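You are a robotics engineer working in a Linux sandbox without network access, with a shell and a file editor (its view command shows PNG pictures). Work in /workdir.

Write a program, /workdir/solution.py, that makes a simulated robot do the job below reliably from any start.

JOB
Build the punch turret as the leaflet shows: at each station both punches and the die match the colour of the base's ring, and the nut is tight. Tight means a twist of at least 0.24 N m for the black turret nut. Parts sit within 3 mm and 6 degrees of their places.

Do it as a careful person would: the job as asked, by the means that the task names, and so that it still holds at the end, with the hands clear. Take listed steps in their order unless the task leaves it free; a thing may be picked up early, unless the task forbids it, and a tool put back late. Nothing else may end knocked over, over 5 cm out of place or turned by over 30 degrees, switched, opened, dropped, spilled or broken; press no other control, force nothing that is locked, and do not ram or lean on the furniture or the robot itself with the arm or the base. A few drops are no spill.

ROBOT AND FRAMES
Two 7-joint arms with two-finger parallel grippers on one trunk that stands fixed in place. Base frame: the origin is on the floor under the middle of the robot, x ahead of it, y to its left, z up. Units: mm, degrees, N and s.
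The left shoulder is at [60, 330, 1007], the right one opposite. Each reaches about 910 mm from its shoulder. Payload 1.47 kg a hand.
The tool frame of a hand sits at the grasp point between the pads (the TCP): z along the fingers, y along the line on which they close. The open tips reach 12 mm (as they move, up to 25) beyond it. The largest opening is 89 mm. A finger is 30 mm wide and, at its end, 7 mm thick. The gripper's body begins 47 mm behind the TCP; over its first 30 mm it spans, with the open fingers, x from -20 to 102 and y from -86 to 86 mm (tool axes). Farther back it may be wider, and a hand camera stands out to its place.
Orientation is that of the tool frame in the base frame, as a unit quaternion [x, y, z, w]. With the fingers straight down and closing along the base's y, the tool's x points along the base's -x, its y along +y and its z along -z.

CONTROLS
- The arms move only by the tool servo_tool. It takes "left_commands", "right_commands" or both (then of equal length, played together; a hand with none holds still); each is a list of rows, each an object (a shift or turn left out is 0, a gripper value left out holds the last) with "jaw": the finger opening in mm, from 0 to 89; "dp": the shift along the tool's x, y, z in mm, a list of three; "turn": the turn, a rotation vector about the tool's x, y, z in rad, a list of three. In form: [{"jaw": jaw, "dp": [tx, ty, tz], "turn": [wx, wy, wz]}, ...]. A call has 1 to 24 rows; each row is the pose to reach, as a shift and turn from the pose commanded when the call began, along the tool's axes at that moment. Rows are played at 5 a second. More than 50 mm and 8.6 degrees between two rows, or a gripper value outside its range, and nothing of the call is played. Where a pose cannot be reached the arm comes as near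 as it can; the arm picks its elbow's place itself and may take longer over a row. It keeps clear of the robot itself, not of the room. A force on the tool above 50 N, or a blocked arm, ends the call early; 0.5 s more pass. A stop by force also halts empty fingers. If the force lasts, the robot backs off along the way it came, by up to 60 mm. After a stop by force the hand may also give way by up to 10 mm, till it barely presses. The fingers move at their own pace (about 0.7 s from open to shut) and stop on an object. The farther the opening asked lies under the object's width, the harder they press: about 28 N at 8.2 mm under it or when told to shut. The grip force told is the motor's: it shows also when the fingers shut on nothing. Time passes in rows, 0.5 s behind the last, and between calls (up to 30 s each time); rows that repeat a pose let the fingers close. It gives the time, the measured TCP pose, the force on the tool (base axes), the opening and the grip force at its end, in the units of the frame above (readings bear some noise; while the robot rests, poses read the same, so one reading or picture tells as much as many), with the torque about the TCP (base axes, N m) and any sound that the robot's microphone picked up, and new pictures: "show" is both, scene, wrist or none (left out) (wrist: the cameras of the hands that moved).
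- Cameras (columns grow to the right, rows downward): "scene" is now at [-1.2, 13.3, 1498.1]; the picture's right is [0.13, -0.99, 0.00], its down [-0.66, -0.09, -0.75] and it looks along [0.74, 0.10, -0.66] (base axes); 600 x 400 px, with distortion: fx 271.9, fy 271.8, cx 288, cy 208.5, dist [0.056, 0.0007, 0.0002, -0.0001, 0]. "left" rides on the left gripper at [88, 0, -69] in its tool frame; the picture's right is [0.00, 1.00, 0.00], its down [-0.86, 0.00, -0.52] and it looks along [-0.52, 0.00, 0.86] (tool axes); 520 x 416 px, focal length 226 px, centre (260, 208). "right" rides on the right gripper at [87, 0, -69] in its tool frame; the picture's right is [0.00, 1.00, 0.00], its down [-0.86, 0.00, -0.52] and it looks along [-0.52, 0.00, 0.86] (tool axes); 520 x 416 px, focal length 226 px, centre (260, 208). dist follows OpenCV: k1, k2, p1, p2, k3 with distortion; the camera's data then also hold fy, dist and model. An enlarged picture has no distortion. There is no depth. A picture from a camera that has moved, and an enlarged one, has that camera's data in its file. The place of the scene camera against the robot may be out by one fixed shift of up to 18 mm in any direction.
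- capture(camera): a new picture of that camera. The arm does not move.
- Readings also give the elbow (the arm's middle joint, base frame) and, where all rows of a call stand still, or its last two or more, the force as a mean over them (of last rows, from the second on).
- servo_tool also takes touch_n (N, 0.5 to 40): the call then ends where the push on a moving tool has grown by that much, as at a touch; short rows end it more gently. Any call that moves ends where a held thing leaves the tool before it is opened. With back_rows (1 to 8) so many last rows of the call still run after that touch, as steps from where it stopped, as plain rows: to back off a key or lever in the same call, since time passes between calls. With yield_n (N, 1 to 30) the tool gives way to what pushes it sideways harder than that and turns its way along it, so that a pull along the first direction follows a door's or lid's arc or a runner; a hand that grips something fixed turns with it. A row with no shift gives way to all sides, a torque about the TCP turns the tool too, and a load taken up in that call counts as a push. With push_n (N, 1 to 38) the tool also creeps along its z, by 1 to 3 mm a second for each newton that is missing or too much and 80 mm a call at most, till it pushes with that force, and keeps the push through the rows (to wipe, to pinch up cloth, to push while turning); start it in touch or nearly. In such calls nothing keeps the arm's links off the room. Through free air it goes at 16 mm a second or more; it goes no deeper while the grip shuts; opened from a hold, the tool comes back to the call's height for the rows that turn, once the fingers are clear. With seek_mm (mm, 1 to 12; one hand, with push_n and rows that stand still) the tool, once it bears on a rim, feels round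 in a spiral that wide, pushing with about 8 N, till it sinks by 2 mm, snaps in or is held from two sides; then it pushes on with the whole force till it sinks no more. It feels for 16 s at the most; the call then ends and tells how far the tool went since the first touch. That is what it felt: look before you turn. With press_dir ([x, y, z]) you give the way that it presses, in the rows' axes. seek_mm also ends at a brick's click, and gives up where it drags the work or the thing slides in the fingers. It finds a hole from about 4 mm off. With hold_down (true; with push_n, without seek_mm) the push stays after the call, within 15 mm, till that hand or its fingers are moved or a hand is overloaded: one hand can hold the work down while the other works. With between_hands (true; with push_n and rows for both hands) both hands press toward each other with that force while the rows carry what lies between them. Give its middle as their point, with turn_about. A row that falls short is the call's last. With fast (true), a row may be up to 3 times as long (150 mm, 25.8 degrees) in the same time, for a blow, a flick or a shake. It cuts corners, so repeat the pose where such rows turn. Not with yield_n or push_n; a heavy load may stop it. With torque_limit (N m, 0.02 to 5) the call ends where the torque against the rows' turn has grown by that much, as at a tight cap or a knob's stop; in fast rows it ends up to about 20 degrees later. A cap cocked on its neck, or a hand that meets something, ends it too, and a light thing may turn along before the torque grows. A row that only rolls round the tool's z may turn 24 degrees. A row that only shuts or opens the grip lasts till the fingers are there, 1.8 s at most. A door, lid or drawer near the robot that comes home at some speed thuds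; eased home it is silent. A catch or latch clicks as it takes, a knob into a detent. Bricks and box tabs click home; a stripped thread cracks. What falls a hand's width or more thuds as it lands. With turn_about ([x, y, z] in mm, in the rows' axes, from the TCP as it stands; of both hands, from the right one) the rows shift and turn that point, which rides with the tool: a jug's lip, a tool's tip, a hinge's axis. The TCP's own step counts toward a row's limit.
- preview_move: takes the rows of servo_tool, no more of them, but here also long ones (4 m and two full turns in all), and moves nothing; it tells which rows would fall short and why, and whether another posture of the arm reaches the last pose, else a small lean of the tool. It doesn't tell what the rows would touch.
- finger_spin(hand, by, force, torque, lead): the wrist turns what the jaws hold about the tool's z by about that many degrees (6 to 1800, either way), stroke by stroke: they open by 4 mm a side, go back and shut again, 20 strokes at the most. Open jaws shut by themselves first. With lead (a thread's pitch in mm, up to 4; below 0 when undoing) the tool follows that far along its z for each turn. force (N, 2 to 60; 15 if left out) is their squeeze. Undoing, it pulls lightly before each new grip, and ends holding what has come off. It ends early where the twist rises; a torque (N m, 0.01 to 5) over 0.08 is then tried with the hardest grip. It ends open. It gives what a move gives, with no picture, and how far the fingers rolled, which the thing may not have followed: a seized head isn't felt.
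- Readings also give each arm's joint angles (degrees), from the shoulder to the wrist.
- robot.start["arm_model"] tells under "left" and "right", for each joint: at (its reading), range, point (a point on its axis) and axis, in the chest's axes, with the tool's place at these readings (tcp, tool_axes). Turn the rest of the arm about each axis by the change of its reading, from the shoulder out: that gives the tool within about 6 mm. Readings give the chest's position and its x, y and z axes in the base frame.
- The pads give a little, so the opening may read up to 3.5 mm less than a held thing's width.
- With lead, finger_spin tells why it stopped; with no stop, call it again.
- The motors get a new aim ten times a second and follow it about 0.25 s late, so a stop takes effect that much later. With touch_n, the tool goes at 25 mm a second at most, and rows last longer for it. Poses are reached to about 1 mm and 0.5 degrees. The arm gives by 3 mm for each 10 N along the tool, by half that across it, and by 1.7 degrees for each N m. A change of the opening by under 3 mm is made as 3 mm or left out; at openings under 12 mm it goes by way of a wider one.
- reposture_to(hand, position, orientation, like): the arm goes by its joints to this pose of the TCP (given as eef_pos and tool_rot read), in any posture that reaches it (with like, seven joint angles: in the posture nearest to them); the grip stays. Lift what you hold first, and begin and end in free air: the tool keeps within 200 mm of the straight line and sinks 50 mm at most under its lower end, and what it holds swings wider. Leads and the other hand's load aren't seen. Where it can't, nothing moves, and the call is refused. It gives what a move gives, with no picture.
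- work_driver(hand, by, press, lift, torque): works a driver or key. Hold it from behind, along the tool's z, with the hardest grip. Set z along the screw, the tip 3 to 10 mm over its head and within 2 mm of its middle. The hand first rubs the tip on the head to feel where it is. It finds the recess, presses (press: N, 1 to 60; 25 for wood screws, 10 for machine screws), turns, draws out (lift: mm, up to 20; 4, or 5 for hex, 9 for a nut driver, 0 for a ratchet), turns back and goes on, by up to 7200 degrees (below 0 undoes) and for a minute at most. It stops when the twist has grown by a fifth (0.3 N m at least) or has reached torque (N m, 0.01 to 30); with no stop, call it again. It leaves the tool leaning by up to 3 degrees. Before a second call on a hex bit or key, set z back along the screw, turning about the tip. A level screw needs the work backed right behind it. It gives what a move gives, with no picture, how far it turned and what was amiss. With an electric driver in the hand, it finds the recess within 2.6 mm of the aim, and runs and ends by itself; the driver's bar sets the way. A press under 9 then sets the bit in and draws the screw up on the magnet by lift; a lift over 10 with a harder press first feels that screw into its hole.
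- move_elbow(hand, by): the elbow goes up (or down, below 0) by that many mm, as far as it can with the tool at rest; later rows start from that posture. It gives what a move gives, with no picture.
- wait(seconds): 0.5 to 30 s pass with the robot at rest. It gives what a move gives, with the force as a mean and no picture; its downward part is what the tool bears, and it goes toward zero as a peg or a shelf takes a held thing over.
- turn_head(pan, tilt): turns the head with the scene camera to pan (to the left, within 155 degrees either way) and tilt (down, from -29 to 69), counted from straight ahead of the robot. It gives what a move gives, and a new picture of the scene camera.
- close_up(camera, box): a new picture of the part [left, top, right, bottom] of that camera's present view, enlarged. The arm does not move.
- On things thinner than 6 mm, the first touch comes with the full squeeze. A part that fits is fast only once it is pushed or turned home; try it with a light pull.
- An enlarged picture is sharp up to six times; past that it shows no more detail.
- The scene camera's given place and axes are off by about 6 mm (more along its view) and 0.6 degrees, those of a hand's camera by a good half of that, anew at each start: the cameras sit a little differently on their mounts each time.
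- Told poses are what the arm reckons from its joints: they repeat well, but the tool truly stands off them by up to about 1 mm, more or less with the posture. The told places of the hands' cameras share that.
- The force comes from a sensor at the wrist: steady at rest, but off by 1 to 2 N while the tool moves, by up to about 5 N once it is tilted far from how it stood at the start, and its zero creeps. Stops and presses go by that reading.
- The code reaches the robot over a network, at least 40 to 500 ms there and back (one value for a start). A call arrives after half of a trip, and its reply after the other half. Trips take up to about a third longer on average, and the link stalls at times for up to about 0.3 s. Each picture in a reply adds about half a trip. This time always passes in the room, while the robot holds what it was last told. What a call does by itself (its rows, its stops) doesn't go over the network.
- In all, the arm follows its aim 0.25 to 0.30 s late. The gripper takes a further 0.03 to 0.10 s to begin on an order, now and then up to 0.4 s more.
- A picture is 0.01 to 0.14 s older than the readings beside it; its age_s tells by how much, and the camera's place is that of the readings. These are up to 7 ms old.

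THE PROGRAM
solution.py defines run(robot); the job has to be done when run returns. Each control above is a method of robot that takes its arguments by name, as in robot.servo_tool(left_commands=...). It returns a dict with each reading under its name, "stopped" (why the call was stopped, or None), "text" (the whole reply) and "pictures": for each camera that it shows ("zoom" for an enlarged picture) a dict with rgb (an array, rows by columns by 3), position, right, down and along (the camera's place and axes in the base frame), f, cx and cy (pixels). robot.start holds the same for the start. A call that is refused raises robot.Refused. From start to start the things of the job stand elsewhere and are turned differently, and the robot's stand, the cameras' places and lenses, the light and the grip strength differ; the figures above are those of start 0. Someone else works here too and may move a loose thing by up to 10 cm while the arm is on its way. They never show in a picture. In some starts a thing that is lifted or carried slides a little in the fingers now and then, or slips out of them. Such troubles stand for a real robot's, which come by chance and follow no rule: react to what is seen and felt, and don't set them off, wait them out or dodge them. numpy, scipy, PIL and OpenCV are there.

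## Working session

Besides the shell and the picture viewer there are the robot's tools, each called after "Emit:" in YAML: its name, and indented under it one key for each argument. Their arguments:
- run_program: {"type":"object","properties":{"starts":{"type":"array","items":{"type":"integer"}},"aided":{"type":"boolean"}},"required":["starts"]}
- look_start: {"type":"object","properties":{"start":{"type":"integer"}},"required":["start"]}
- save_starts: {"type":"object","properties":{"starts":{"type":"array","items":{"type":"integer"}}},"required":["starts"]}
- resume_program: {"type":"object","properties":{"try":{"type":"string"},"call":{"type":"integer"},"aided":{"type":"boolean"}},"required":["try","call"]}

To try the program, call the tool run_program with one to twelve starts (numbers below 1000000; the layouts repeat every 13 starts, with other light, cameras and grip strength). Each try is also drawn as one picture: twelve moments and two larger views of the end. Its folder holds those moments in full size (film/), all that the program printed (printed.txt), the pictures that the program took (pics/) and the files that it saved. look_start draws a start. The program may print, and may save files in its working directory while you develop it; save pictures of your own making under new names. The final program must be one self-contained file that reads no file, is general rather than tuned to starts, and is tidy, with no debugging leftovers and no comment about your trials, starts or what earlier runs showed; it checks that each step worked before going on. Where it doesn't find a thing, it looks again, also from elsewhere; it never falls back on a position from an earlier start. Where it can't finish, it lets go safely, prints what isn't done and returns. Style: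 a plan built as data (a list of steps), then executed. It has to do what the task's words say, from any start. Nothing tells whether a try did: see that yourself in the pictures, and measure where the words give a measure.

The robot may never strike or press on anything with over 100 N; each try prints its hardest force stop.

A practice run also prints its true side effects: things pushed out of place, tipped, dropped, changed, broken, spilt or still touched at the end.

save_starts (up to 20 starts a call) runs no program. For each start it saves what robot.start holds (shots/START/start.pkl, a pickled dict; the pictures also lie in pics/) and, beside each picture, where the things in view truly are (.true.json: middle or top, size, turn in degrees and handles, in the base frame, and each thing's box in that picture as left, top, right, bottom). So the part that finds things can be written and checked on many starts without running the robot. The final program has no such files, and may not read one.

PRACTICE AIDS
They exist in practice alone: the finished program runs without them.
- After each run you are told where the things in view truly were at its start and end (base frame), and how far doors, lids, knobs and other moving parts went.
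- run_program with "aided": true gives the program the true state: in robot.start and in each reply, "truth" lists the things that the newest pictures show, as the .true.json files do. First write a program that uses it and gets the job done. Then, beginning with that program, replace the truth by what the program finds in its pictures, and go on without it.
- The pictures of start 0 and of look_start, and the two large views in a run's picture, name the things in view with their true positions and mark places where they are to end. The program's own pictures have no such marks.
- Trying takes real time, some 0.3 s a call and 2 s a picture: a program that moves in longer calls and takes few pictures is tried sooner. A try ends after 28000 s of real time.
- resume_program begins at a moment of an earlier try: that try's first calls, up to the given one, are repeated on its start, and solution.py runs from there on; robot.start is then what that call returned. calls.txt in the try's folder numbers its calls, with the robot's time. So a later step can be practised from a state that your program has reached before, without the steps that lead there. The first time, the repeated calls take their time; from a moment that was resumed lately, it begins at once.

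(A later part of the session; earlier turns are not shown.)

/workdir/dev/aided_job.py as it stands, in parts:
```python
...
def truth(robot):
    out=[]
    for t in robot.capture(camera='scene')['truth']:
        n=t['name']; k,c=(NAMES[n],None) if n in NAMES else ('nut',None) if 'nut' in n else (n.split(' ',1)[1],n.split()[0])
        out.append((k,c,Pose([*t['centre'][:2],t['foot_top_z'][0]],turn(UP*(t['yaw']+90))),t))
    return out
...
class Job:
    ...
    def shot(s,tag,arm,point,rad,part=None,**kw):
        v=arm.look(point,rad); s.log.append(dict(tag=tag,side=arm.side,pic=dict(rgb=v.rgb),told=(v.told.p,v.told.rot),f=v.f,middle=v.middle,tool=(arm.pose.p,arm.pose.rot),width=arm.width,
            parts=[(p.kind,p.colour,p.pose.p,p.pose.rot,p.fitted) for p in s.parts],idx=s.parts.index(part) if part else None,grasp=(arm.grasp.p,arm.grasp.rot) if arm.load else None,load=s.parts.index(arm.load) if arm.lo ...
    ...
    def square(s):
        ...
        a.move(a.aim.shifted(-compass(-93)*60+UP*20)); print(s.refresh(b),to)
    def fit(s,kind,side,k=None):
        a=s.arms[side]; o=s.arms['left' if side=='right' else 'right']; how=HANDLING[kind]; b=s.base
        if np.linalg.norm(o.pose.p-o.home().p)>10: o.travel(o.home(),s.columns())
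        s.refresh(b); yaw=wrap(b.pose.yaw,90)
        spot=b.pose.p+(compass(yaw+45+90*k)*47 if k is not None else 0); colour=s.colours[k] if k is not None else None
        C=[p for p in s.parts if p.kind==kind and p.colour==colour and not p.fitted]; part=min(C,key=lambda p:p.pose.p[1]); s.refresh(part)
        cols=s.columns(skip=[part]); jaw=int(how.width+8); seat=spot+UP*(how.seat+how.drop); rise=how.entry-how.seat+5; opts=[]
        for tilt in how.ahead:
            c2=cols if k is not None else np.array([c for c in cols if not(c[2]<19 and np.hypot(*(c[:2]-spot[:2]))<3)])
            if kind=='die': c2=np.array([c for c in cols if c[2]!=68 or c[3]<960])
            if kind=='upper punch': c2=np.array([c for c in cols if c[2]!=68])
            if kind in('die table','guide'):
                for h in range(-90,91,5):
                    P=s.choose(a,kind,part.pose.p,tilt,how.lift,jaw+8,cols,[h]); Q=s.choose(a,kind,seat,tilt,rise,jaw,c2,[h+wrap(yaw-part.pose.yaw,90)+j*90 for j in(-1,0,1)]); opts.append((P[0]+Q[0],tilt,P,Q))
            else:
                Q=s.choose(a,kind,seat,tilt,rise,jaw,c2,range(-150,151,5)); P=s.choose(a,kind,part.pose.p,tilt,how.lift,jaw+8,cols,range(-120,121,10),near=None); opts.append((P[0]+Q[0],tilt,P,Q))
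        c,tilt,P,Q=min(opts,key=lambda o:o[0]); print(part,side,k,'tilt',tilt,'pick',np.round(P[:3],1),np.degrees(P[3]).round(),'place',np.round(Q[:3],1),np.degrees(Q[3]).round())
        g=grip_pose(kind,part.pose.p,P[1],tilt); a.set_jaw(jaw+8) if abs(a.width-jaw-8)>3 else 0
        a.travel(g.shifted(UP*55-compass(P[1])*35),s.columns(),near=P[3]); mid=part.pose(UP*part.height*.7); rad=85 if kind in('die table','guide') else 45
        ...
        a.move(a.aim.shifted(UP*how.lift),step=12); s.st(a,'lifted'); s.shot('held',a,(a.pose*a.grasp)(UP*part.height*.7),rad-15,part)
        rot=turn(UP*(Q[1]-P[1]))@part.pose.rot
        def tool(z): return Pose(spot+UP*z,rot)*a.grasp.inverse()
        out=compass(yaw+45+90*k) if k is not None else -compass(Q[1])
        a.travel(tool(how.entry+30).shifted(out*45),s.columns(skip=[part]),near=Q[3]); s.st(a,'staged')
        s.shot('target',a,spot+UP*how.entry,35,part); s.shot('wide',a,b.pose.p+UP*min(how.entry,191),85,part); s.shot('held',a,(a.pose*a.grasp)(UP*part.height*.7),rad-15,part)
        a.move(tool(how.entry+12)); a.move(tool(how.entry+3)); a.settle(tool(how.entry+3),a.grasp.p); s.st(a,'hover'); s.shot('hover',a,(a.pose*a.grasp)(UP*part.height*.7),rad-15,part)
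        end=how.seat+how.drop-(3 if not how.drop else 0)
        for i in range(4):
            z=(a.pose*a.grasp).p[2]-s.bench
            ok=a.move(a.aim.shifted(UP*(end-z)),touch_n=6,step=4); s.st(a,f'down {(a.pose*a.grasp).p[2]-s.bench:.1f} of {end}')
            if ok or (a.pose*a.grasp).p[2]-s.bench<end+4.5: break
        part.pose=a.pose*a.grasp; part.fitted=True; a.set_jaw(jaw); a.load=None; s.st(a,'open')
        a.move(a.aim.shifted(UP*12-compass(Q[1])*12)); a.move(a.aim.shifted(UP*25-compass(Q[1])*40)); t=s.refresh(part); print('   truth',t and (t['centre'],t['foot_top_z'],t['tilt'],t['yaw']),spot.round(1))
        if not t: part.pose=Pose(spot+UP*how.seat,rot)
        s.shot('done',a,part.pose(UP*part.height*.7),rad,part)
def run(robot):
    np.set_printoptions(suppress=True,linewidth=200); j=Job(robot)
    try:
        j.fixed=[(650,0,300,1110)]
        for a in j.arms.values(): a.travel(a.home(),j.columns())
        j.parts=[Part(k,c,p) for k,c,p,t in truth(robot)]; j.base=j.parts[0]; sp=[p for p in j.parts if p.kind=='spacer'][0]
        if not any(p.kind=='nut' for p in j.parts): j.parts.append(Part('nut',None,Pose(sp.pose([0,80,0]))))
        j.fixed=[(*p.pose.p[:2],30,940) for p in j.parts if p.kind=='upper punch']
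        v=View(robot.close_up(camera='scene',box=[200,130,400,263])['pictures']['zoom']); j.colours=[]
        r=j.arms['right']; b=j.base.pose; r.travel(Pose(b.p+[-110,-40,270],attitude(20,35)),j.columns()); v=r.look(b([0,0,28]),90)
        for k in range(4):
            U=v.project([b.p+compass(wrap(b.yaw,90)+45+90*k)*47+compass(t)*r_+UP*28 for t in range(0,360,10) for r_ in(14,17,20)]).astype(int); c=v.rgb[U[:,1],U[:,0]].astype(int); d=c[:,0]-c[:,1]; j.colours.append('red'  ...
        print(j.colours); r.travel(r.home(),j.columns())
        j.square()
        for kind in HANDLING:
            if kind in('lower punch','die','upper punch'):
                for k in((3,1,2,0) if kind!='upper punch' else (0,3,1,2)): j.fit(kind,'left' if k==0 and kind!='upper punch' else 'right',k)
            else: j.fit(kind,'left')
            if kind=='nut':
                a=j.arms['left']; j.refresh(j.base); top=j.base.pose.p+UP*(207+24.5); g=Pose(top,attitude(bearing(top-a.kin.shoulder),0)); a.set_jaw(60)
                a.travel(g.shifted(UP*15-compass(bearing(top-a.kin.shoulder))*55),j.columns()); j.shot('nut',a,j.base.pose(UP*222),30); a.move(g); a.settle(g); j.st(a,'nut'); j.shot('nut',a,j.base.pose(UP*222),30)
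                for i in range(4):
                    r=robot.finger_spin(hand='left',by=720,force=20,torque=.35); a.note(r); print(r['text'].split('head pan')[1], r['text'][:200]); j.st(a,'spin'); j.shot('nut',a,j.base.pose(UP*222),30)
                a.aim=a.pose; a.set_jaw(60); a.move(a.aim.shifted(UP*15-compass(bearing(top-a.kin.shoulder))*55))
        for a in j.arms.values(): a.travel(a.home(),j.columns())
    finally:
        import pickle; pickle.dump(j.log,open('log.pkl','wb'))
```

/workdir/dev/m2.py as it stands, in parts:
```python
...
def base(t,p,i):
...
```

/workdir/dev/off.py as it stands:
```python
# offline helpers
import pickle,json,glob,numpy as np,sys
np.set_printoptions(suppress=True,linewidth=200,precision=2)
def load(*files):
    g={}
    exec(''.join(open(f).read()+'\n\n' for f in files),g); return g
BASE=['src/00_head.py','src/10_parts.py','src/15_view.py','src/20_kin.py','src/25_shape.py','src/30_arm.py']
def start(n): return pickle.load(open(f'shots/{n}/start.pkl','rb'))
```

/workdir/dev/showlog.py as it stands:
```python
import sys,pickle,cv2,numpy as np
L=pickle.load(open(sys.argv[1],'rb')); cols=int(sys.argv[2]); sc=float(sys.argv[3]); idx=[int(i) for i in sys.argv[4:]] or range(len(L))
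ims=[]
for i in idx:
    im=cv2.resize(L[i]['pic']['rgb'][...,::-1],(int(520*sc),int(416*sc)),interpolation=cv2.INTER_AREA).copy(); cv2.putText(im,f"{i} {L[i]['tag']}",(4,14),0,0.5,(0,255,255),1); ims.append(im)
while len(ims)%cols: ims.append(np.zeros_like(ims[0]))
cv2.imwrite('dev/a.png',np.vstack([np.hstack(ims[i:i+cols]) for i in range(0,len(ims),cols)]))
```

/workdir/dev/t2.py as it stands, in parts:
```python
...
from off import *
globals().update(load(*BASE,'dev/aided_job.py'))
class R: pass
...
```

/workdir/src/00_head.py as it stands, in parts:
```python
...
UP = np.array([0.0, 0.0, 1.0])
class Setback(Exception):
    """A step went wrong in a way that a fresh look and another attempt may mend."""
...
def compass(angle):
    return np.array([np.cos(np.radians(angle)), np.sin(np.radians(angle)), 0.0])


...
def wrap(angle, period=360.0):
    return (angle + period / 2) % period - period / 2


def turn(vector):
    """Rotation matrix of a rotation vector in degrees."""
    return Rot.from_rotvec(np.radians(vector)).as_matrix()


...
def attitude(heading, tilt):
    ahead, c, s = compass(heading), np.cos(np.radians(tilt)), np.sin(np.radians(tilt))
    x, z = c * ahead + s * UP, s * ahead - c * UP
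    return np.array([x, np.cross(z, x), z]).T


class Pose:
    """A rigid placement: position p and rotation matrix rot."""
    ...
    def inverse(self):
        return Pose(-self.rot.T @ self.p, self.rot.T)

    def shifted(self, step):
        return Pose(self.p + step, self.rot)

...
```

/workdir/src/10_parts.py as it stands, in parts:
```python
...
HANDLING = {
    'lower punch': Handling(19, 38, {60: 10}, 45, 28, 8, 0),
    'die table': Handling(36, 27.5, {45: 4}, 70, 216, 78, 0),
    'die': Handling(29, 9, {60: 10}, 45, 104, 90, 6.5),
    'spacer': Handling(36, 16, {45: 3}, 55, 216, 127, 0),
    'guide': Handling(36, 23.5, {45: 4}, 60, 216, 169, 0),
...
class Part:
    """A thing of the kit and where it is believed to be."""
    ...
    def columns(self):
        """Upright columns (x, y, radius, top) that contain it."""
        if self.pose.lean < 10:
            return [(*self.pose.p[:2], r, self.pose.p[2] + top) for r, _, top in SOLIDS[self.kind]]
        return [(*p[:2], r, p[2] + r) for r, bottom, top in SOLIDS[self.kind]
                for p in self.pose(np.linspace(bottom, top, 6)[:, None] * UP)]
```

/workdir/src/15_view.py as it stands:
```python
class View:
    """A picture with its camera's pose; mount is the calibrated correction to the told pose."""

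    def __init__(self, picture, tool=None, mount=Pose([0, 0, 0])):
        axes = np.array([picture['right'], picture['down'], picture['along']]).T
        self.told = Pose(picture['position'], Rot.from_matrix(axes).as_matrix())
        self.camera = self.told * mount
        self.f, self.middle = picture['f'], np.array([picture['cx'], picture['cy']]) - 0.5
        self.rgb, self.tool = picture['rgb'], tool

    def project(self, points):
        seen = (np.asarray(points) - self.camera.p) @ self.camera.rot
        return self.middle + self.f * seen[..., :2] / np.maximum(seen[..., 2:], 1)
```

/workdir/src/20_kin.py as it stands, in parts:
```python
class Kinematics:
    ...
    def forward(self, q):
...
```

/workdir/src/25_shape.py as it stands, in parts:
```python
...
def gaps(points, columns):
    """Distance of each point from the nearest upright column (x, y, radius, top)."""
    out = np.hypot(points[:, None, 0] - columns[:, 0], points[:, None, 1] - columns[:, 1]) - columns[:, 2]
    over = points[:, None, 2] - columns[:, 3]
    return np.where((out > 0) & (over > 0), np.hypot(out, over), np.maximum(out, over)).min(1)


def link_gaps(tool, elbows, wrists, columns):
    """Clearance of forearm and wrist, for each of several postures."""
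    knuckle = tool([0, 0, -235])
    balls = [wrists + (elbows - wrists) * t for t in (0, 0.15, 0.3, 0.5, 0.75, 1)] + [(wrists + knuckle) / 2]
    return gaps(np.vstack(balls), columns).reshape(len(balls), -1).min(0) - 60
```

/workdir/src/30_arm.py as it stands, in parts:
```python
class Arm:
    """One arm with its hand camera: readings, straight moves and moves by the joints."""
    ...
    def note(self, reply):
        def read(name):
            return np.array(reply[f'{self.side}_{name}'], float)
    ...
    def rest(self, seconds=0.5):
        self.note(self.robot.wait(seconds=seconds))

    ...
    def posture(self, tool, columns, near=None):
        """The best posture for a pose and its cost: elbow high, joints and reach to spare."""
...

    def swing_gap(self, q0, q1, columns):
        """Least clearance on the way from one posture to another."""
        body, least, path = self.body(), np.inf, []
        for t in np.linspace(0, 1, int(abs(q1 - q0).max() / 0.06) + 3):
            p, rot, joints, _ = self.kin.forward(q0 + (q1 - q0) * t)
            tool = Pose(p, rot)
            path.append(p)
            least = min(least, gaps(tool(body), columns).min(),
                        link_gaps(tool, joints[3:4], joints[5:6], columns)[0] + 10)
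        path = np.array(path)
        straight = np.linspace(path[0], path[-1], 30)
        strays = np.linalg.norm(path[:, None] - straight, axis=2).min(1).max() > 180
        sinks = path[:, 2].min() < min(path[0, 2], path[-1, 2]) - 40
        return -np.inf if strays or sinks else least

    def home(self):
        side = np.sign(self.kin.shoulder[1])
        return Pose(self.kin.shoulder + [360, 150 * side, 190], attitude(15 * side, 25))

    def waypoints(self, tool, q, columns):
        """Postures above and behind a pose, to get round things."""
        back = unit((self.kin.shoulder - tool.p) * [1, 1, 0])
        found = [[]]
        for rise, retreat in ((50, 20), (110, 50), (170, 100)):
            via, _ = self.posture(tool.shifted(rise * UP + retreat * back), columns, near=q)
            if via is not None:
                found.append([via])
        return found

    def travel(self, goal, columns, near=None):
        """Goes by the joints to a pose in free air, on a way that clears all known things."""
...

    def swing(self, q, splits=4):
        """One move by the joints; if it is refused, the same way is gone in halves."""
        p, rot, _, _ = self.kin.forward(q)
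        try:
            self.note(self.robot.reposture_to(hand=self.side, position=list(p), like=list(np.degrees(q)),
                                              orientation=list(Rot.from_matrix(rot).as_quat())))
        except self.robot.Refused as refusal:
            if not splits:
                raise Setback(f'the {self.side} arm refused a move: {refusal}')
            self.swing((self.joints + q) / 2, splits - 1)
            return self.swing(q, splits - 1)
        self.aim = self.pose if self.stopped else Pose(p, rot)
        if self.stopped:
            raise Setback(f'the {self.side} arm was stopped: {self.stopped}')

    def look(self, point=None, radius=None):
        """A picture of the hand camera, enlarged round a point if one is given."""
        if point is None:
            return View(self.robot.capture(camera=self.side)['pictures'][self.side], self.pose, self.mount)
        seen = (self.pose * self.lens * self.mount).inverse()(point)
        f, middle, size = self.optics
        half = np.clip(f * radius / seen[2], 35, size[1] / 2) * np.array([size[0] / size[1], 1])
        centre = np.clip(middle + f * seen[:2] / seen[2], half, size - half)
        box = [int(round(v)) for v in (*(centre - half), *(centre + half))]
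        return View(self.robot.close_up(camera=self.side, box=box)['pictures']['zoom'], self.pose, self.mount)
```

```bash
cd /workdir && python3 - <<'EOF'
s=open('src/30_arm.py').read()
old=s[s.index("    def swing_gap"):s.index("    def home")]
new='''    def swing_gap(self, q0, q1, columns):
        """Least clearance on the way from one posture to another."""
        body, least = self.body(), np.inf
        for q in np.linspace(q0, q1, int(abs(q1 - q0).max() / 0.06) + 3):
            p, rot, joints, _ = self.kin.forward(q)
            tool = Pose(p, rot)
            least = min(least, gaps(tool(body), columns).min(),
                        link_gaps(tool, joints[3:4], joints[5:6], columns)[0] + 10)
        return least

'''
s=s.replace(old,new)
old=s[s.index("    def swing(self"):s.index("    def look")]
new='''    def swing(self, q, splits=5):
        """Moves the joints evenly to a posture, in halves where the way bulges or is refused."""
        path = np.array([self.kin.forward(k)[0] for k in np.linspace(self.joints, q, 9)])
        bulge = np.linspace(path[0], path[-1], 9) - path
        p, rot, _, _ = self.kin.forward(q)
        try:
            if np.linalg.norm(bulge, axis=1).max() < 150 and bulge[:, 2].max() < 40:
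                self.note(self.robot.reposture_to(hand=self.side, position=list(p), like=list(np.degrees(q)),
                                                  orientation=list(Rot.from_matrix(rot).as_quat())))
                self.aim = self.pose if self.stopped else Pose(p, rot)
                if self.stopped:
                    raise Setback(f'the {self.side} arm was stopped: {self.stopped}')
                return
        except self.robot.Refused:
            pass
        if not splits:
            raise Setback(f'the {self.side} arm refuses to go to {p.round()}')
        self.swing((self.joints + q) / 2, splits - 1)
        self.swing(q, splits - 1)

'''
s=s.replace(old,new)
s=s.replace("""            via, _ = self.posture(tool.shifted(rise * UP + retreat * back), columns, near=q)
""","""            via, _ = self.posture(tool.shifted(rise * UP + retreat * back), columns, near=q)
""")
open('src/30_arm.py','w').write(s)
s=open('src/10_parts.py').read()
s=s.replace("45, 28, 8, 0)","45, 28, 14, 0)").replace("70, 216, 78, 0)","70, 216, 79, 0)")
open('src/10_parts.py','w').write(s)
s=open('dev/aided_job.py').read()
s=s.replace("for i in range(4):\n            z=","for i in range(2):\n            z=")
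# resume support
s=s.replace("""        j.fixed=[(650,0,300,1110)]
""","""        j.fixed=[(650,0,300,1110)] if not RESUME else []
""").replace("j=Job(robot)\n","robot.start['pictures']={s:robot.capture(camera=s)['pictures'][s] for s in ('left','right')}; j=Job(robot)\n")
s=s.replace("""        for a in j.arms.values(): a.travel(a.home(),j.columns())
        j.parts=""","""        if RESUME: j.fixed=[(560,110,70,1000),(560,110,15,1106)]
        for a in j.arms.values(): a.travel(a.home(),j.columns())
        j.parts=""")
s=s.replace("""        v=View(robot.close_up(camera='scene',box=[200,130,400,263])['pictures']['zoom']); j.colours=[]
        r=j.arms['right']; b=j.base.pose; r.travel(Pose(b.p+[-110,-40,270],attitude(20,35)),j.columns()); v=r.look(b([0,0,28]),90)
        for k in range(4):
            U=v.project([b.p+compass(wrap(b.yaw,90)+45+90*k)*47+compass(t)*r_+UP*28 for t in range(0,360,10) for r_ in(14,17,20)]).astype(int); c=v.rgb[U[:,1],U[:,0]].astype(int); d=c[:,0]-c[:,1]; j.colours.append('red' if (d>35).sum()>(d<-25).sum() else 'green')
        print(j.colours); r.travel(r.home(),j.columns())
        j.square()
        for kind in HANDLING:
""","""        j.colours=[]
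        if RESUME:
            j.colours=['red','green','red','green']
            for p in j.parts: p.fitted=np.hypot(*(p.pose.p-j.base.pose.p)[:2])<60
        else:
            r=j.arms['right']; b=j.base.pose; r.travel(Pose(b.p+[-110,-40,270],attitude(20,35)),j.columns()); v=r.look(b([0,0,28]),90)
            for k in range(4):
                U=v.project([b.p+compass(wrap(b.yaw,90)+45+90*k)*47+compass(t)*r_+UP*28 for t in range(0,360,10) for r_ in(14,17,20)]).astype(int); c=v.rgb[U[:,1],U[:,0]].astype(int); d=c[:,0]-c[:,1]; j.colours.append('red' if (d>35).sum()>(d<-25).sum() else 'green')
            print(j.colours); r.travel(r.home(),j.columns())
            j.square()
        for kind in list(HANDLING)[RESUME:]:
""")
s="RESUME=2\n"+s
open('dev/aided_job.py','w').write(s)
EOF
tail -5 runs/013_start0/calls.txt; cat > dev/mk.sh <<'EOF'
cat src/00_head.py src/10_parts.py src/15_view.py src/20_kin.py src/25_shape.py src/30_arm.py "$@" > solution.py
EOF
sh dev/mk.sh dev/aided_job.py
```

```text
186 218.4 s reposture_to
187 220.6 s reposture_to
188 220.7 s capture
189 220.9 s capture
190 222.5 s servo_tool
```

Emit:
resume_program:
  try: "runs/013_start0"
  call: 189
  aided: true

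```text
start 0: the program crashed; ended at 308 s after 93 calls; force stops 0; side effects: none; picture: runs/014_start0/film.png
truly, at the start (base frame, mm): turret base middle [602.0, 111.0, 998.0], turned -90.0 degrees; silver die table middle [546.0, 345.0, 924.0], turned -96.0 degrees; blue punch guide middle [715.0, 328.0, 918.0], turned -96.0 degrees; brass turret spacer middle [845.0, 275.0, 921.0], turned -96.0 degrees; green lower punch middle [596.0, -91.0, 943.0], turned -98.0 degrees; green die middle [522.0, -80.0, 909.0], turned -98.0 degrees; green upper punch middle [680.0, -103.0, 945.0], turned -98.0 degrees; red lower punch middle [578.0, -213.0, 943.0], turned -98.0 degrees; red die middle [504.0, -202.0, 909.0], turned -98.0 degrees; red upper punch middle [662.0, -225.0, 945.0], turned -98.0 degrees; green lower punch middle [587.0, -152.0, 943.0], turned -98.0 degrees; green die middle [513.0, -141.0, 909.0], turned -98.0 degrees; green upper punch middle [671.0, -164.0, 945.0], turned -98.0 degrees; red lower punch middle [569.0, -275.0, 943.0], turned -98.0 degrees; red die middle [495.0, -264.0, 909.0], turned -98.0 degrees; red upper punch middle [654.0, -287.0, 945.0], turned -98.0 degrees
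truly, at the end (base frame, mm): turret base middle [561.0, 109.0, 998.0], turned -93.0 degrees; silver die table middle [561.0, 109.0, 993.0], turned -3.0 degrees; blue punch guide middle [715.0, 328.0, 918.0], turned -96.0 degrees; brass turret spacer middle [845.0, 275.0, 921.0], turned -96.0 degrees; green lower punch middle [529.0, 145.0, 949.0], turned -148.0 degrees; green die middle [529.0, 145.0, 992.0], turned -146.0 degrees; green upper punch middle [680.0, -103.0, 945.0], turned -98.0 degrees; red lower punch middle [596.0, 140.0, 949.0], turned -164.0 degrees; red die middle [504.0, -202.0, 909.0], turned -98.0 degrees; red upper punch middle [662.0, -225.0, 945.0], turned -98.0 degrees; green die middle [592.0, 75.0, 992.0], turned 19.0 degrees; green upper punch middle [671.0, -164.0, 945.0], turned -98.0 degrees; red lower punch middle [527.0, 78.0, 949.0], turned -137.0 degrees; red die middle [465.0, 12.0, 901.0], turned -173.0 degrees; black turret nut middle [853.0, 354.0, 908.0], turned 84.0 degrees; punch and die board middle [583.0, -183.0, 915.0], turned -98.0 degrees
  0.02] w 44.3  []
   grip [509.4 -86.9 931. ] [ 30   6  -4 156  -5 -43   2] F [ 0.   0.  -0.3] T [ 0.02 -0.03  0.  ] w 29.6  []
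   lifted [509.7 -87.2 976. ] [ 30  -4  -3 156  -6 -33   3] F [ 0.1  0.1 -1.2] T [ 0.   -0.01 -0.01] w 29.6  []
   staged [ 486.2  183.7 1056.4] [ 76  39 -13  66 -53  82 102] F [ 0.1  0.2 -1.2] T [-0.02  0.   -0.02] w 29.2  []
   hover [ 516.7  149.9 1029.9] [ 74  35 -14  77 -55  75 105] F [ 0.1  0.1 -1.3] T [-0.01 -0.01 -0.01] w 29.2  []
   down 98.4 of 96.5 [ 516.6  150.3 1021.4] [ 74  35 -14  77 -55  74 106] F [-0.7  0.2  2.8] T [-0.06 -0.01  0.  ] w 29.2  []
   open [ 516.7  150.7 1021.1] [ 74  35 -14  77 -55  74 106] F [0.3 1.1 2.8] T [-0.07 -0.03  0.  ] w 36.3  []
   truth ([529.0, 145.0, 992.0], [981.0, 1003.0], 0, -146.0) [529.6 143.9 890. ]
red die right 2 tilt 60 pick [  0.3 110.   30.2] [ -20.   23.    4.  106.   43.   94. -140.] place [ 1.3 40.  13.1] [ 45.   5.  -2. 136.   7. -21.  -5.]
   at [ 499.9 -276.6  930.3] [ -25   23   10  106   42   93 -139] F [ 0.  -0.1 -0.4] T [ 0.06  0.02 -0.01] w 44.3  []
   grip [ 499.8 -276.7  930.5] [ -25   23   10  106   42   93 -139] F [-0.1 -0.2 -0.6] T [0.09 0.03 0.02] w 29.2  []
   lifted [ 499.6 -276.7  976.2] [ -26   19   10  104   43   98 -135] F [ 0.3  0.1 -1.4] T [0.05 0.03 0.02] w 29.2  []
Traceback (most recent call last):
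  File "solution.py", line 529, in run
    for k in((3,1,2,0) if kind!='upper punch' else (0,3,1,2)): j.fit(kind,'left' if k==0 and kind!='upper punch' else 'right',k)
                                                               ~~~~~^^^^^^^^^^^^^^^^^^^^^^^^^^^^^^^^^^^^^^^^^^^^^^^^^^^^^^^^^^^^
  File "solution.py", line 496, in fit
    a.travel(tool(how.entry+30).shifted(out*45),s.columns(skip=[part]),near=Q[3]); s.st(a,'staged')
    ~~~~~~~~^^^^^^^^^^^^^^^^^^^^^^^^^^^^^^^^^^^^^^^^^^^^^^^^^^^^^^^^^^^^^^^^^^^^^
  File "solution.py", line 386, in travel
    self.swing(via)
    ~~~~~~~~~~^^^^^
  File "solution.py", line 408, in swing
    self.swing(q, splits - 1)
    ~~~~~~~~~~^^^^^^^^^^^^^^^
  File "solution.py", line 401, in swing
    raise Setback(f'the {self.side} arm was stopped: {self.stopped}')
<run_path>.Setback: the right arm was stopped: stopped (right hand): the held thing left the tool; the commanded pose is now the measured one
```

```bash
cd /workdir && cut -c1-190 runs/014_start0/printed.txt | sed -n 1,14p; tail -12 runs/014_start0/calls.txt; python3 -c "
import pickle
L=pickle.load(open('runs/014_start0/log.pkl','rb')); print([(i,e['tag']) for i,e in enumerate(L)])"; python3 dev/showlog.py runs/014_start0/log.pkl 4 0.7 0 1 2 3 4 5 6 7
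```

```text
green die right 3 tilt 60 pick [  3.8 -10.    9.8] [ 54.  15.  -1. 141.  79. -52. -28.] place [  2.4 110.   12.7] [  14.   37.    6.   73.   58.   79. -108.]
   at [ 499.5 -138.8  930.3] [ 97  20 -46 142  82 -39 -23] F [-0.1  0.2 -0.3] T [-0.02 -0.04 -0.03] w 45.1  []
   grip [ 499.4 -138.8  930.4] [ 97  20 -46 142  82 -39 -23] F [-0.1  0.1 -0.4] T [-0.01 -0.07 -0.01] w 29.2  []
   lifted [ 498.9 -138.7  975.7] [ 98  12 -46 138  91 -43 -40] F [ 0.   0.1 -1.1] T [-0.01  0.   -0.02] w 29.2  []
   staged [ 627.2   27.9 1056.8] [  11   42    5   61   56   88 -102] F [ 0.  -0.1 -1.3] T [0.03 0.01 0.  ] w 29.2  []
   hover [ 597.    60.8 1029.6] [  14   37    6   72   57   80 -106] F [ 0.1  0.  -1.5] T [0.05 0.01 0.01] w 29.2  []
   down 99.1 of 96.5 [ 597.1   61.  1021.4] [  14   37    7   73   58   80 -107] F [-0.2 -0.5  2.6] T [0.07 0.01 0.02] w 29.2  []
   open [ 597.4   61.2 1021.2] [  14   37    7   73   57   79 -107] F [0.5 0.1 3.8] T [0.03 0.04 0.04] w 36.3  []
   truth ([592.0, 75.0, 992.0], [981.0, 1003.0], 0, 19.0) [592.4  74.1 890. ]
green die right 1 tilt 60 pick [ 0.1 30.  30.1] [ 31.   6.  -5. 156.  -5. -43.   2.] place [  2.3 -25.   12.4] [ 69.  35.  -8.  78. -58.  76. 108.]
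   at [509.4 -86.9 931.1] [ 30   6  -4 156  -5 -43   2] F [ 0.  -0.1 -0.2] T [ 0.02 -0.03  0.02] w 44.3  []
   grip [509.4 -86.9 931. ] [ 30   6  -4 156  -5 -43   2] F [ 0.   0.  -0.3] T [ 0.02 -0.03  0.  ] w 29.6  []
   lifted [509.7 -87.2 976. ] [ 30  -4  -3 156  -6 -33   3] F [ 0.1  0.1 -1.2] T [ 0.   -0.01 -0.01] w 29.6  []
   staged [ 486.2  183.7 1056.4] [ 76  39 -13  66 -53  82 102] F [ 0.1  0.2 -1.2] T [-0.02  0.   -0.02] w 29.2  []
270 295.9 s reposture_to
271 296.0 s close_up
272 296.1 s capture
273 297.3 s servo_tool
274 299.0 s servo_tool
275 299.1 s close_up
276 300.5 s servo_tool
277 301.9 s servo_tool
278 302.0 s close_up
279 303.5 s reposture_to
280 305.9 s reposture_to
281 308.2 s reposture_to
[(0, 'pick'), (1, 'at'), (2, 'held'), (3, 'target'), (4, 'wide'), (5, 'held'), (6, 'hover'), (7, 'done'), (8, 'pick'), (9, 'at'), (10, 'held'), (11, 'target'), (12, 'wide'), (13, 'held'), (14, 'hover'), (15, 'done'), (16, 'pick'), (17, 'at'), (18, 'held')]
```

View /workdir/dev/a.png

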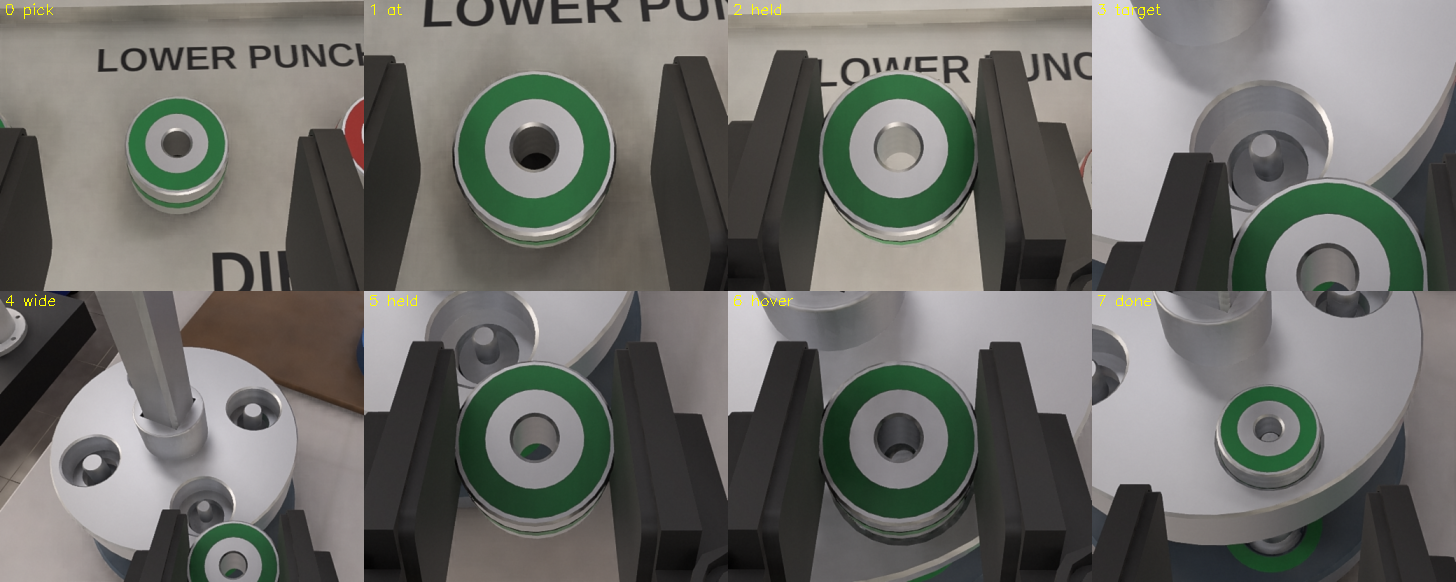

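```bash
cd /workdir && ls runs/014_start0/film runs/014_start0/pics | head -40; cat > dev/t2.py <<'EOF'
import sys; sys.path.insert(0,'dev')
from off import *
globals().update(load(*BASE,'dev/aided_job.py'))
class R: pass
r=R(); r.start=start(0)
a=Arm(r,'right')
L=pickle.load(open('runs/014_start0/log.pkl','rb'))
e=L[-1]
parts=[Part(k,c,Pose(p,R_)) for k,c,p,R_,f in e['parts']]
part=parts[e['load']]
cols=np.array([(1400,0,1000,890)]+[(*p.pose.p[:2],30,940) for p in parts if p.kind=='upper punch']+[c for p in parts if p is not part for c in p.columns()])
a.joints=np.radians([-26,19,10,104,43,98,-135]); a.pose=Pose(*e['tool']); a.width=29.2; a.load=part; a.grasp=Pose(*e['grasp'])
b=parts[0]; yaw=-3; k=2; spot=b.pose.p+compass(yaw+45+90*k)*47
rot=turn(UP*-70)@part.pose.rot
goal=(Pose(spot+UP*134,rot)*a.grasp.inverse()).shifted(compass(yaw+45+90*k)*45)
def sw(q):
    F=[a.kin.forward(a.joints+(q-a.joints)*t) for t in np.linspace(0,1,11)]
    print(np.degrees(q).round()); 
    for f in F: T=Pose(f[0],f[1])*a.grasp; print('  ',T.p.round(),round(T.lean))
    a.joints=q
a.swing=sw
a.travel(goal,cols,near=np.radians([45,5,-2,136,7,-21,-5]))
EOF
python3 dev/t2.py
```

```text
runs/014_start0/film:
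00_0s.png
01_25s.png
02_52s.png
03_76s.png
04_101s.png
05_130s.png
06_173s.png
07_217s.png
08_219s.png
09_251s.png
10_283s.png
11_308s.png

runs/014_start0/pics:
219_scene.json
219_scene.png
220_left.json
220_left.png
221_right.json
221_right.png
224_scene.json
224_scene.png
225_scene.json
225_scene.png
226_scene.json
226_scene.png
230_zoom.json
230_zoom.png
231_scene.json
231_scene.png
234_zoom.json
234_zoom.png
237_zoom.json
237_zoom.png
244_zoom.json
244_zoom.png
245_zoom.json
245_zoom.png
246_zoom.json
[ -29.   13.   12.  105.   43.  103. -132.]
   [ 496. -264.  946.] 0
   [ 494. -265.  951.] 0
   [ 492. -265.  956.] 0
   [ 490. -265.  961.] 0
   [ 488. -265.  966.] 0
   [ 486. -266.  971.] 0
   [ 484. -266.  975.] 0
   [ 482. -266.  980.] 0
   [ 479. -266.  985.] 0
   [ 477. -266.  989.] 0
   [ 475. -266.  994.] 0
[ 35. -27.   6. 141.   5.   6.  -2.]
   [ 475. -266.  994.] 0
   [ 480. -249.  973.] 13
   [ 487. -233.  960.] 24
   [ 495. -218.  955.] 32
   [ 504. -199.  960.] 37
   [ 513. -175.  972.] 38
   [ 518. -146.  993.] 36
   [ 517. -110. 1020.] 30
   [ 508.  -70. 1054.] 22
   [ 488.  -28. 1092.] 12
   [ 455.   15. 1134.] 0
[ 39.  -7.   6. 143.  13. -16. -10.]
   [ 455.   15. 1134.] 0
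   [ 459.   20. 1124.] 0
   [ 464.   25. 1114.] 0
   [ 468.   29. 1103.] 0
   [ 472.   33. 1093.] 1
   [ 476.   37. 1082.] 1
   [ 480.   40. 1070.] 1
   [ 483.   42. 1059.] 1
   [ 487.   45. 1048.] 0
   [ 490.   46. 1036.] 0
   [ 493.   48. 1024.] 0
```

```bash
cd /workdir && python3 - <<'EOF'
s=open('src/10_parts.py').read()
s=s.replace("45, 104, 90, 6.5)","45, 105, 91, 8.5)")
open('src/10_parts.py','w').write(s)
s=open('dev/aided_job.py').read()
s=s.replace("    def fit(s,kind,side,k=None):\n","""    def fit(s,kind,side,k=None):
        for i in range(3):
            try: return s.fit1(kind,side,k)
            except Setback as e:
                a=s.arms[side]; print('SETBACK',e,a.pose.p,a.width,a.text[:150]); p=a.load
                if not p or 'left the tool' not in str(e): raise
                a.load=None; a.rest(2); s.shot('lost',a,None,0); a.travel(a.home(),s.columns()); T=[t for t in truth(s.robot) if t[0]==p.kind and t[1]==p.colour and not any(np.linalg.norm(t[2].p-o.pose.p)<10 for o in s.parts if o is not p)]
                print('DROPPED',[t[3] for t in T]); p.pose=T[0][2]
                if T[0][3]['tilt']>10: raise
    def fit1(s,kind,side,k=None):
""")
open('dev/aided_job.py','w').write(s)
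EOF
sh dev/mk.sh dev/aided_job.py
```

```text
(no output)
```

Emit:
resume_program:
  try: "runs/013_start0"
  call: 189
  aided: true

```text
start 0: the program crashed; ended at 658 s after 258 calls; force stops 0; side effects: none; picture: runs/015_start0/film.png
truly, at the start (base frame, mm): turret base middle [602.0, 111.0, 998.0], turned -90.0 degrees; silver die table middle [546.0, 345.0, 924.0], turned -96.0 degrees; blue punch guide middle [715.0, 328.0, 918.0], turned -96.0 degrees; brass turret spacer middle [845.0, 275.0, 921.0], turned -96.0 degrees; green lower punch middle [596.0, -91.0, 943.0], turned -98.0 degrees; green die middle [522.0, -80.0, 909.0], turned -98.0 degrees; green upper punch middle [680.0, -103.0, 945.0], turned -98.0 degrees; red lower punch middle [578.0, -213.0, 943.0], turned -98.0 degrees; red die middle [504.0, -202.0, 909.0], turned -98.0 degrees; red upper punch middle [662.0, -225.0, 945.0], turned -98.0 degrees; green lower punch middle [587.0, -152.0, 943.0], turned -98.0 degrees; green die middle [513.0, -141.0, 909.0], turned -98.0 degrees; green upper punch middle [671.0, -164.0, 945.0], turned -98.0 degrees; red lower punch middle [569.0, -275.0, 943.0], turned -98.0 degrees; red die middle [495.0, -264.0, 909.0], turned -98.0 degrees; red upper punch middle [654.0, -287.0, 945.0], turned -98.0 degrees
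truly, at the end (base frame, mm): turret base middle [561.0, 109.0, 998.0], turned -93.0 degrees; silver die table middle [561.0, 109.0, 993.0], turned -3.0 degrees; blue punch guide middle [561.0, 109.0, 1078.0], turned -97.0 degrees; brass turret spacer middle [561.0, 109.0, 1039.0], turned -124.0 degrees; green lower punch middle [529.0, 145.0, 949.0], turned -148.0 degrees; green die middle [529.0, 144.0, 992.0], turned -151.0 degrees; green upper punch middle [680.0, -103.0, 945.0], turned -98.0 degrees; red lower punch middle [596.0, 140.0, 949.0], turned -164.0 degrees; red upper punch middle [662.0, -225.0, 945.0], turned -98.0 degrees; green die middle [593.0, 75.0, 992.0], turned 21.0 degrees; green upper punch middle [671.0, -164.0, 945.0], turned -98.0 degrees; red lower punch middle [527.0, 78.0, 949.0], turned -137.0 degrees; red die middle [526.0, 78.0, 992.0], turned -169.0 degrees; red upper punch middle [642.0, -623.0, 901.0], turned 114.0 degrees; black turret nut middle [561.0, 109.0, 1104.0], turned 41.0 degrees; turret parts board middle [680.0, 332.0, 895.0], turned -96.0 degrees
]
left_tool_rot: [0.999, -0.045, -0.004, 0.0]
left_contact_force: [0.3, 0.0, -0.3]
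left_mean force: [0.48, -0.12, -0.21]
left_ft_torque: [0.0, 0.05, 0.01
   spin [ 561.5  109.1 1120.9] [18 17  8 70 -2 94 20] F [ 0.3  0.  -0.3] T [0.   0.05 0.01] w 52.1 the twist at the wrist rose to the torque asked for []
red upper punch right 0 tilt 50 pick [ 0.3 70.  30.3] [ -14.   17.    2.  101.   55.   67. -108.] place [19.1 40.  -0.1] [45. 15. -4. 99. -1. 16.  2.]
   at [ 651.7 -293.  1004.8] [  -6   17   -7  100   57   68 -108] F [ 0.2 -0.1  0.3] T [-0.02  0.02  0.03] w 41.6  []
   grip [ 651.7 -293.1 1004.7] [  -6   17   -7  101   57   68 -108] F [ 0.2 -0.1  0.3] T [-0.04 -0.02  0.01] w 24.4  []
   lifted [ 651.7 -293.2 1069.6] [  -7   14   -7   95   54   74 -101] F [ 0.2  0.1 -1.9] T [-0.03  0.02  0.03] w 24.4  []
SETBACK the right arm was stopped: stopped (right hand): the held thing left the tool; the commanded pose is now the measured one [ 594.7 -252.8 1216.7] 0.0 time: 651.8
left_eef_pos: [420.0, 478.2, 1202.5]
left_tool_rot: [0.967, 0.125, 0.22, -0.031]
left_contact_force: [-0.3, -1.0, 4.0]
left_ft_torque: [0.
DROPPED [{'name': 'red upper punch', 'centre': [642.0, -623.0, 901.0], 'size': [25.0, 25.0, 95.0], 'yaw': 114.0, 'tilt': 88, 'foot_top_z': [882.0, 920.0]}]
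Traceback (most recent call last):
  File "solution.py", line 538, in run
    for k in((3,1,2,0) if kind!='upper punch' else (0,3,1,2)): j.fit(kind,'left' if k==0 and kind!='upper punch' else 'right',k)
                                                               ~~~~~^^^^^^^^^^^^^^^^^^^^^^^^^^^^^^^^^^^^^^^^^^^^^^^^^^^^^^^^^^^^
  File "solution.py", line 472, in fit
    try: return s.fit1(kind,side,k)
                ~~~~~~^^^^^^^^^^^^^
  File "solution.py", line 505, in fit1
    a.travel(tool(how.entry+30).shifted(out*45),s.columns(skip=[part]),near=Q[3]); s.st(a,'staged')
    ~~~~~~~~^^^^^^^^^^^^^^^^^^^^^^^^^^^^^^^^^^^^^^^^^^^^^^^^^^^^^^^^^^^^^^^^^^^^^
  File "solution.py", line 386, in travel
    self.swing(via)
    ~~~~~~~~~~^^^^^
  File "solution.py", line 401, in swing
    raise Setback(f'the {self.side} arm was stopped: {self.stopped}')
<run_path>.Setback: the right arm was stopped: stopped (right hand): the held thing left the tool; the commanded pose is now the measured one
```

```bash
cd /workdir && grep -v '^left_\|^right_\|^time\|^   at \|^   grip\|^   lifted\|^   staged\|^   hover' runs/015_start0/printed.txt | cut -c1-260 | sed -n 1,70p; tail -14 runs/015_start0/calls.txt; grep -n finger_spin -B2 runs/015_start0/calls.txt
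```

```text
green die right 3 tilt 60 pick [  3.8 -10.    9.8] [ 54.  15.  -1. 141.  79. -52. -28.] place [  2.4 110.   13. ] [  15.   37.    5.   73.   59.   80. -108.]
   down 99.0 of 99.5 [ 596.6   60.5 1022.5] [  15   37    4   73   58   80 -108] F [ 0.5  0.  -1.3] T [0.02 0.01 0.02] w 29.2  []
   open [ 596.8   60.5 1022.9] [  15   37    4   73   58   80 -108] F [ 0.3 -0.1  0. ] T [0.01 0.01 0.02] w 36.3  []
   truth ([593.0, 74.0, 992.0], [981.0, 1003.0], 0, 20.0) [592.4  74.1 890. ]
green die right 1 tilt 60 pick [ 0.1 30.  30.1] [ 31.   6.  -5. 156.  -5. -43.   2.] place [  2.3 -25.   12.7] [ 68.  34.  -6.  77. -59.  77. 108.]
   down 99.3 of 99.5 [ 516.6  149.6 1022. ] [ 72  34 -12  78 -56  75 107] F [ 0.2  0.3 -1.2] T [ 0.    0.02 -0.02] w 29.6  []
   open [ 516.6  149.7 1022.4] [ 72  34 -12  78 -56  75 107] F [0.2 0.3 0.1] T [-0.02  0.02 -0.04] w 37.2  []
   truth ([529.0, 145.0, 992.0], [981.0, 1003.0], 0, -151.0) [529.6 143.9 890. ]
red die right 2 tilt 60 pick [  0.3 110.   30.2] [ -20.   23.    4.  106.   43.   94. -140.] place [ 1.2 40.  13.7] [ 46.   5.  -3. 136.   7. -21.  -5.]
   down 99.5 of 99.5 [ 515.3   68.3 1022.5] [ 34   5   9 136   9 -21  -7] F [-0.2  1.8 -2. ] T [ 0.07 -0.03  0.  ] w 29.2  []
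   open [ 515.5   68.2 1022.8] [ 34   5   9 136   8 -21  -7] F [ 0.   0.1 -0.2] T [ 0.01 -0.02  0.  ] w 37.6  []
   truth ([526.0, 78.0, 992.0], [981.0, 1003.0], 0, -169.0) [526.1  77.6 890. ]
red die left 0 tilt 60 pick [  0.3 -50.  101.8] [ 51.  28.  -0. 121.   0. -29.  -0.] place [   2.3 -115.    12.7] [  -4.   36.    2.   72.   51.  103. -120.]
   down 99.3 of 99.5 [ 601.9  153.2 1022.3] [ -12   37   14   73   46   99 -117] F [-0.7 -0.7 -0.9] T [ 0.05 -0.04  0.02] w 30.0  []
   open [ 601.9  153.6 1022.4] [ -12   37   14   72   46   99 -117] F [-0.3 -0.7  0.1] T [ 0.07 -0.03 -0.01] w 37.2  []
   truth ([596.0, 141.0, 992.0], [981.0, 1003.0], 0, -164.0) [595.9 140.4 890. ]
spacer left None tilt 45 pick [ 1.3 10.  29. ] [  4.  41.  -0.  82. -36.  17.  45.] place [  0.1 -15.   32.8] [ 24. -13.  -0. 135. -25.  14.  30.]
   down 128.8 of 124 [ 555.2  110.7 1061.1] [ 23 -13   1 135 -25  14  31] F [ 1.1 -0.6  3.7] T [ 0.08 -0.04  0.04] w 35.9  []
   open [ 555.2  110.7 1061.1] [ 23 -13   1 135 -25  14  30] F [-0.3 -0.4  0. ] T [ 0.04 -0.03  0.04] w 44.3  []
   truth ([561.0, 109.0, 1039.0], [1018.0, 1060.0], 0, -124.0) [561. 109. 890.]
guide left None tilt 45 pick [  0.4 -25.   95.3] [  2.  17.  -4. 112.  65.  21. -82.] place [  0.  -22.   80.5] [ 24. -16.   0. 131.  -4.  20.   5.]
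   down 171.2 of 166 [ 554.2  111.4 1111. ] [ 22 -16   2 131  -1  20   3] F [-0.8  0.3 -4.9] T [-0.03 -0.01  0.04] w 34.9 stopped in row 14 (left hand): the force on the tool changed []
   down 171.2 of 166 [ 553.8  111.5 1111. ] [ 22 -16   2 131  -1  20   3] F [ 1.3  0.  -3.3] T [-0.05 -0.06  0.08] w 34.9 stopped in row 2 (left hand): the force on the tool changed  []
   open [ 553.9  111.7 1109.6] [ 22 -16   2 131  -1  20   3] F [-0.7 -0.4 -0.2] T [ 0.04 -0.1   0.07] w 44.3  []
   truth ([561.0, 109.0, 1078.0], [1060.0, 1096.0], 0, -95.0) [561. 109. 890.]
nut left None tilt 45 pick [  1.4 -10.  184.9] [ -2.  43.   1.  81.  32.  14. -40.] place [  1.  -25.   15.2] [ 25. -17.  -1. 129.   1.  23.  -2.]
   down 215.7 of 202 [ 554.5  111.9 1133.8] [ 26 -17  -2 128   2  24  -3] F [-0.5 -0.3  0.2] T [-0.03 -0.14  0.07] w 33.2 stopped in row 4 (left hand): the force on the tool changed  []
   down 215.7 of 202 [ 554.5  111.9 1133.8] [ 25 -17  -2 128   2  24  -3] F [-0.7 -0.5  0.1] T [-0.01 -0.2   0.09] w 33.2 stopped in row 4 (left hand): the force on the tool changed  []
   open [ 554.4  111.9 1133.8] [ 25 -17  -2 128   2  24  -3] F [-0.8 -0.2 -0.2] T [ 0.01 -0.11  0.05] w 43.7  []
   truth ([561.0, 109.0, 1113.0], [1105.0, 1121.0], 0, 66.0) [561. 109. 890.]
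   nut [ 560.9  108.8 1121.7] [24 17  0 70  0 93  0] F [0.  0.2 0. ] T [-0.04  0.    0.  ] w 59.6  []
, tilt: [7.5, 41.6]
fingers rolled: 720.0
strokes: 6 time: 499.0

   spin [ 561.  109. 1121.] [18 17  7 70 -2 93  2] F [0.4 0.1 0. ] T [-0.01  0.07  0.  ] w 50.4  []
, tilt: [7.5, 41.6]
fingers rolled: 720.0
strokes: 6 time: 551.5
   spin [ 561.   109.1 1121.4] [17 17  9 70 -2 93  3] F [ 0.2 -0.1 -0.2] T [ 0.02  0.03 -0.01] w 50.4  []
, tilt: [7.5, 41.6]
fingers rolled: 691.0
strokes: 8
stopped: the twist at the wrist rose to the torque asked for time: 619.7
   spin [ 561.3  109.1 1120.6] [18 17  8 70 -2 94 20] F [ 0.4  0.2 -0.1] T [-0.03  0.07  0.01] w 50.8 the twist at the wrist rose to the torque asked for []
, tilt: [7.5, 41.6]
fingers rolled: 0.0
strokes: 2
stopped: the twist at the wrist rose to the torque asked for time: 632.2
   spin [ 561.5  109.1 1120.9] [18 17  8 70 -2 94 20] F [ 0.3  0.  -0.3] T [0.   0.05 0.01] w 52.1 the twist at the wrist rose to the torque asked for []
red upper punch right 0 tilt 50 pick [ 0.3 70.  30.3] [ -14.   17.    2.  101.   55.   67. -108.] place [19.1 40.  -0.1] [45. 15. -4. 99. -1. 16.  2.]
SETBACK the right arm was stopped: stopped (right hand): the held thing left the tool; the commanded pose is now the measured one [ 594.7 -252.8 1216.7] 0.0 time: 651.8
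DROPPED [{'name': 'red upper punch', 'centre': [642.0, -623.0, 901.0], 'size': [25.0, 25.0, 95.0], 'yaw': 114.0, 'tilt': 88, 'foot_top_z': [882.0, 920.0]}]
Traceback (most recent call last):
  File "solution.py", line 538, in run
    for k in((3,1,2,0) if kind!='upper punch' else (0,3,1,2)): j.fit(kind,'left' if k==0 and kind!='upper punch' else 'right',k)
                                                               ~~~~~^^^^^^^^^^^^^^^^^^^^^^^^^^^^^^^^^^^^^^^^^^^^^^^^^^^^^^^^^^^^
  File "solution.py", line 472, in fit
    try: return s.fit1(kind,side,k)
                ~~~~~~^^^^^^^^^^^^^
  File "solution.py", line 505, in fit1
    a.travel(tool(how.entry+30).shifted(out*45),s.columns(skip=[part]),near=Q[3]); s.st(a,'staged')
    ~~~~~~~~^^^^^^^^^^^^^^^^^^^^^^^^^^^^^^^^^^^^^^^^^^^^^^^^^^^^^^^^^^^^^^^^^^^^^
  File "solution.py", line 386, in travel
    self.swing(via)
    ~~~~~~~~~~^^^^^
433 641.5 s close_up
434 641.7 s capture
435 642.8 s servo_tool
436 644.6 s servo_tool
437 644.7 s close_up
438 646.0 s servo_tool
439 647.9 s servo_tool
440 648.0 s close_up
441 650.3 s reposture_to
442 651.8 s reposture_to
443 654.4 s wait
444 654.6 s capture
445 657.7 s reposture_to
446 657.8 s capture
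416-416 445.9 s servo_tool
417-417 446.1 s close_up
418:418 499.0 s finger_spin
419-419 499.1 s close_up
420:420 551.5 s finger_spin
421-421 551.6 s close_up
422:422 619.7 s finger_spin
423-423 619.9 s close_up
424:424 632.2 s finger_spin
```

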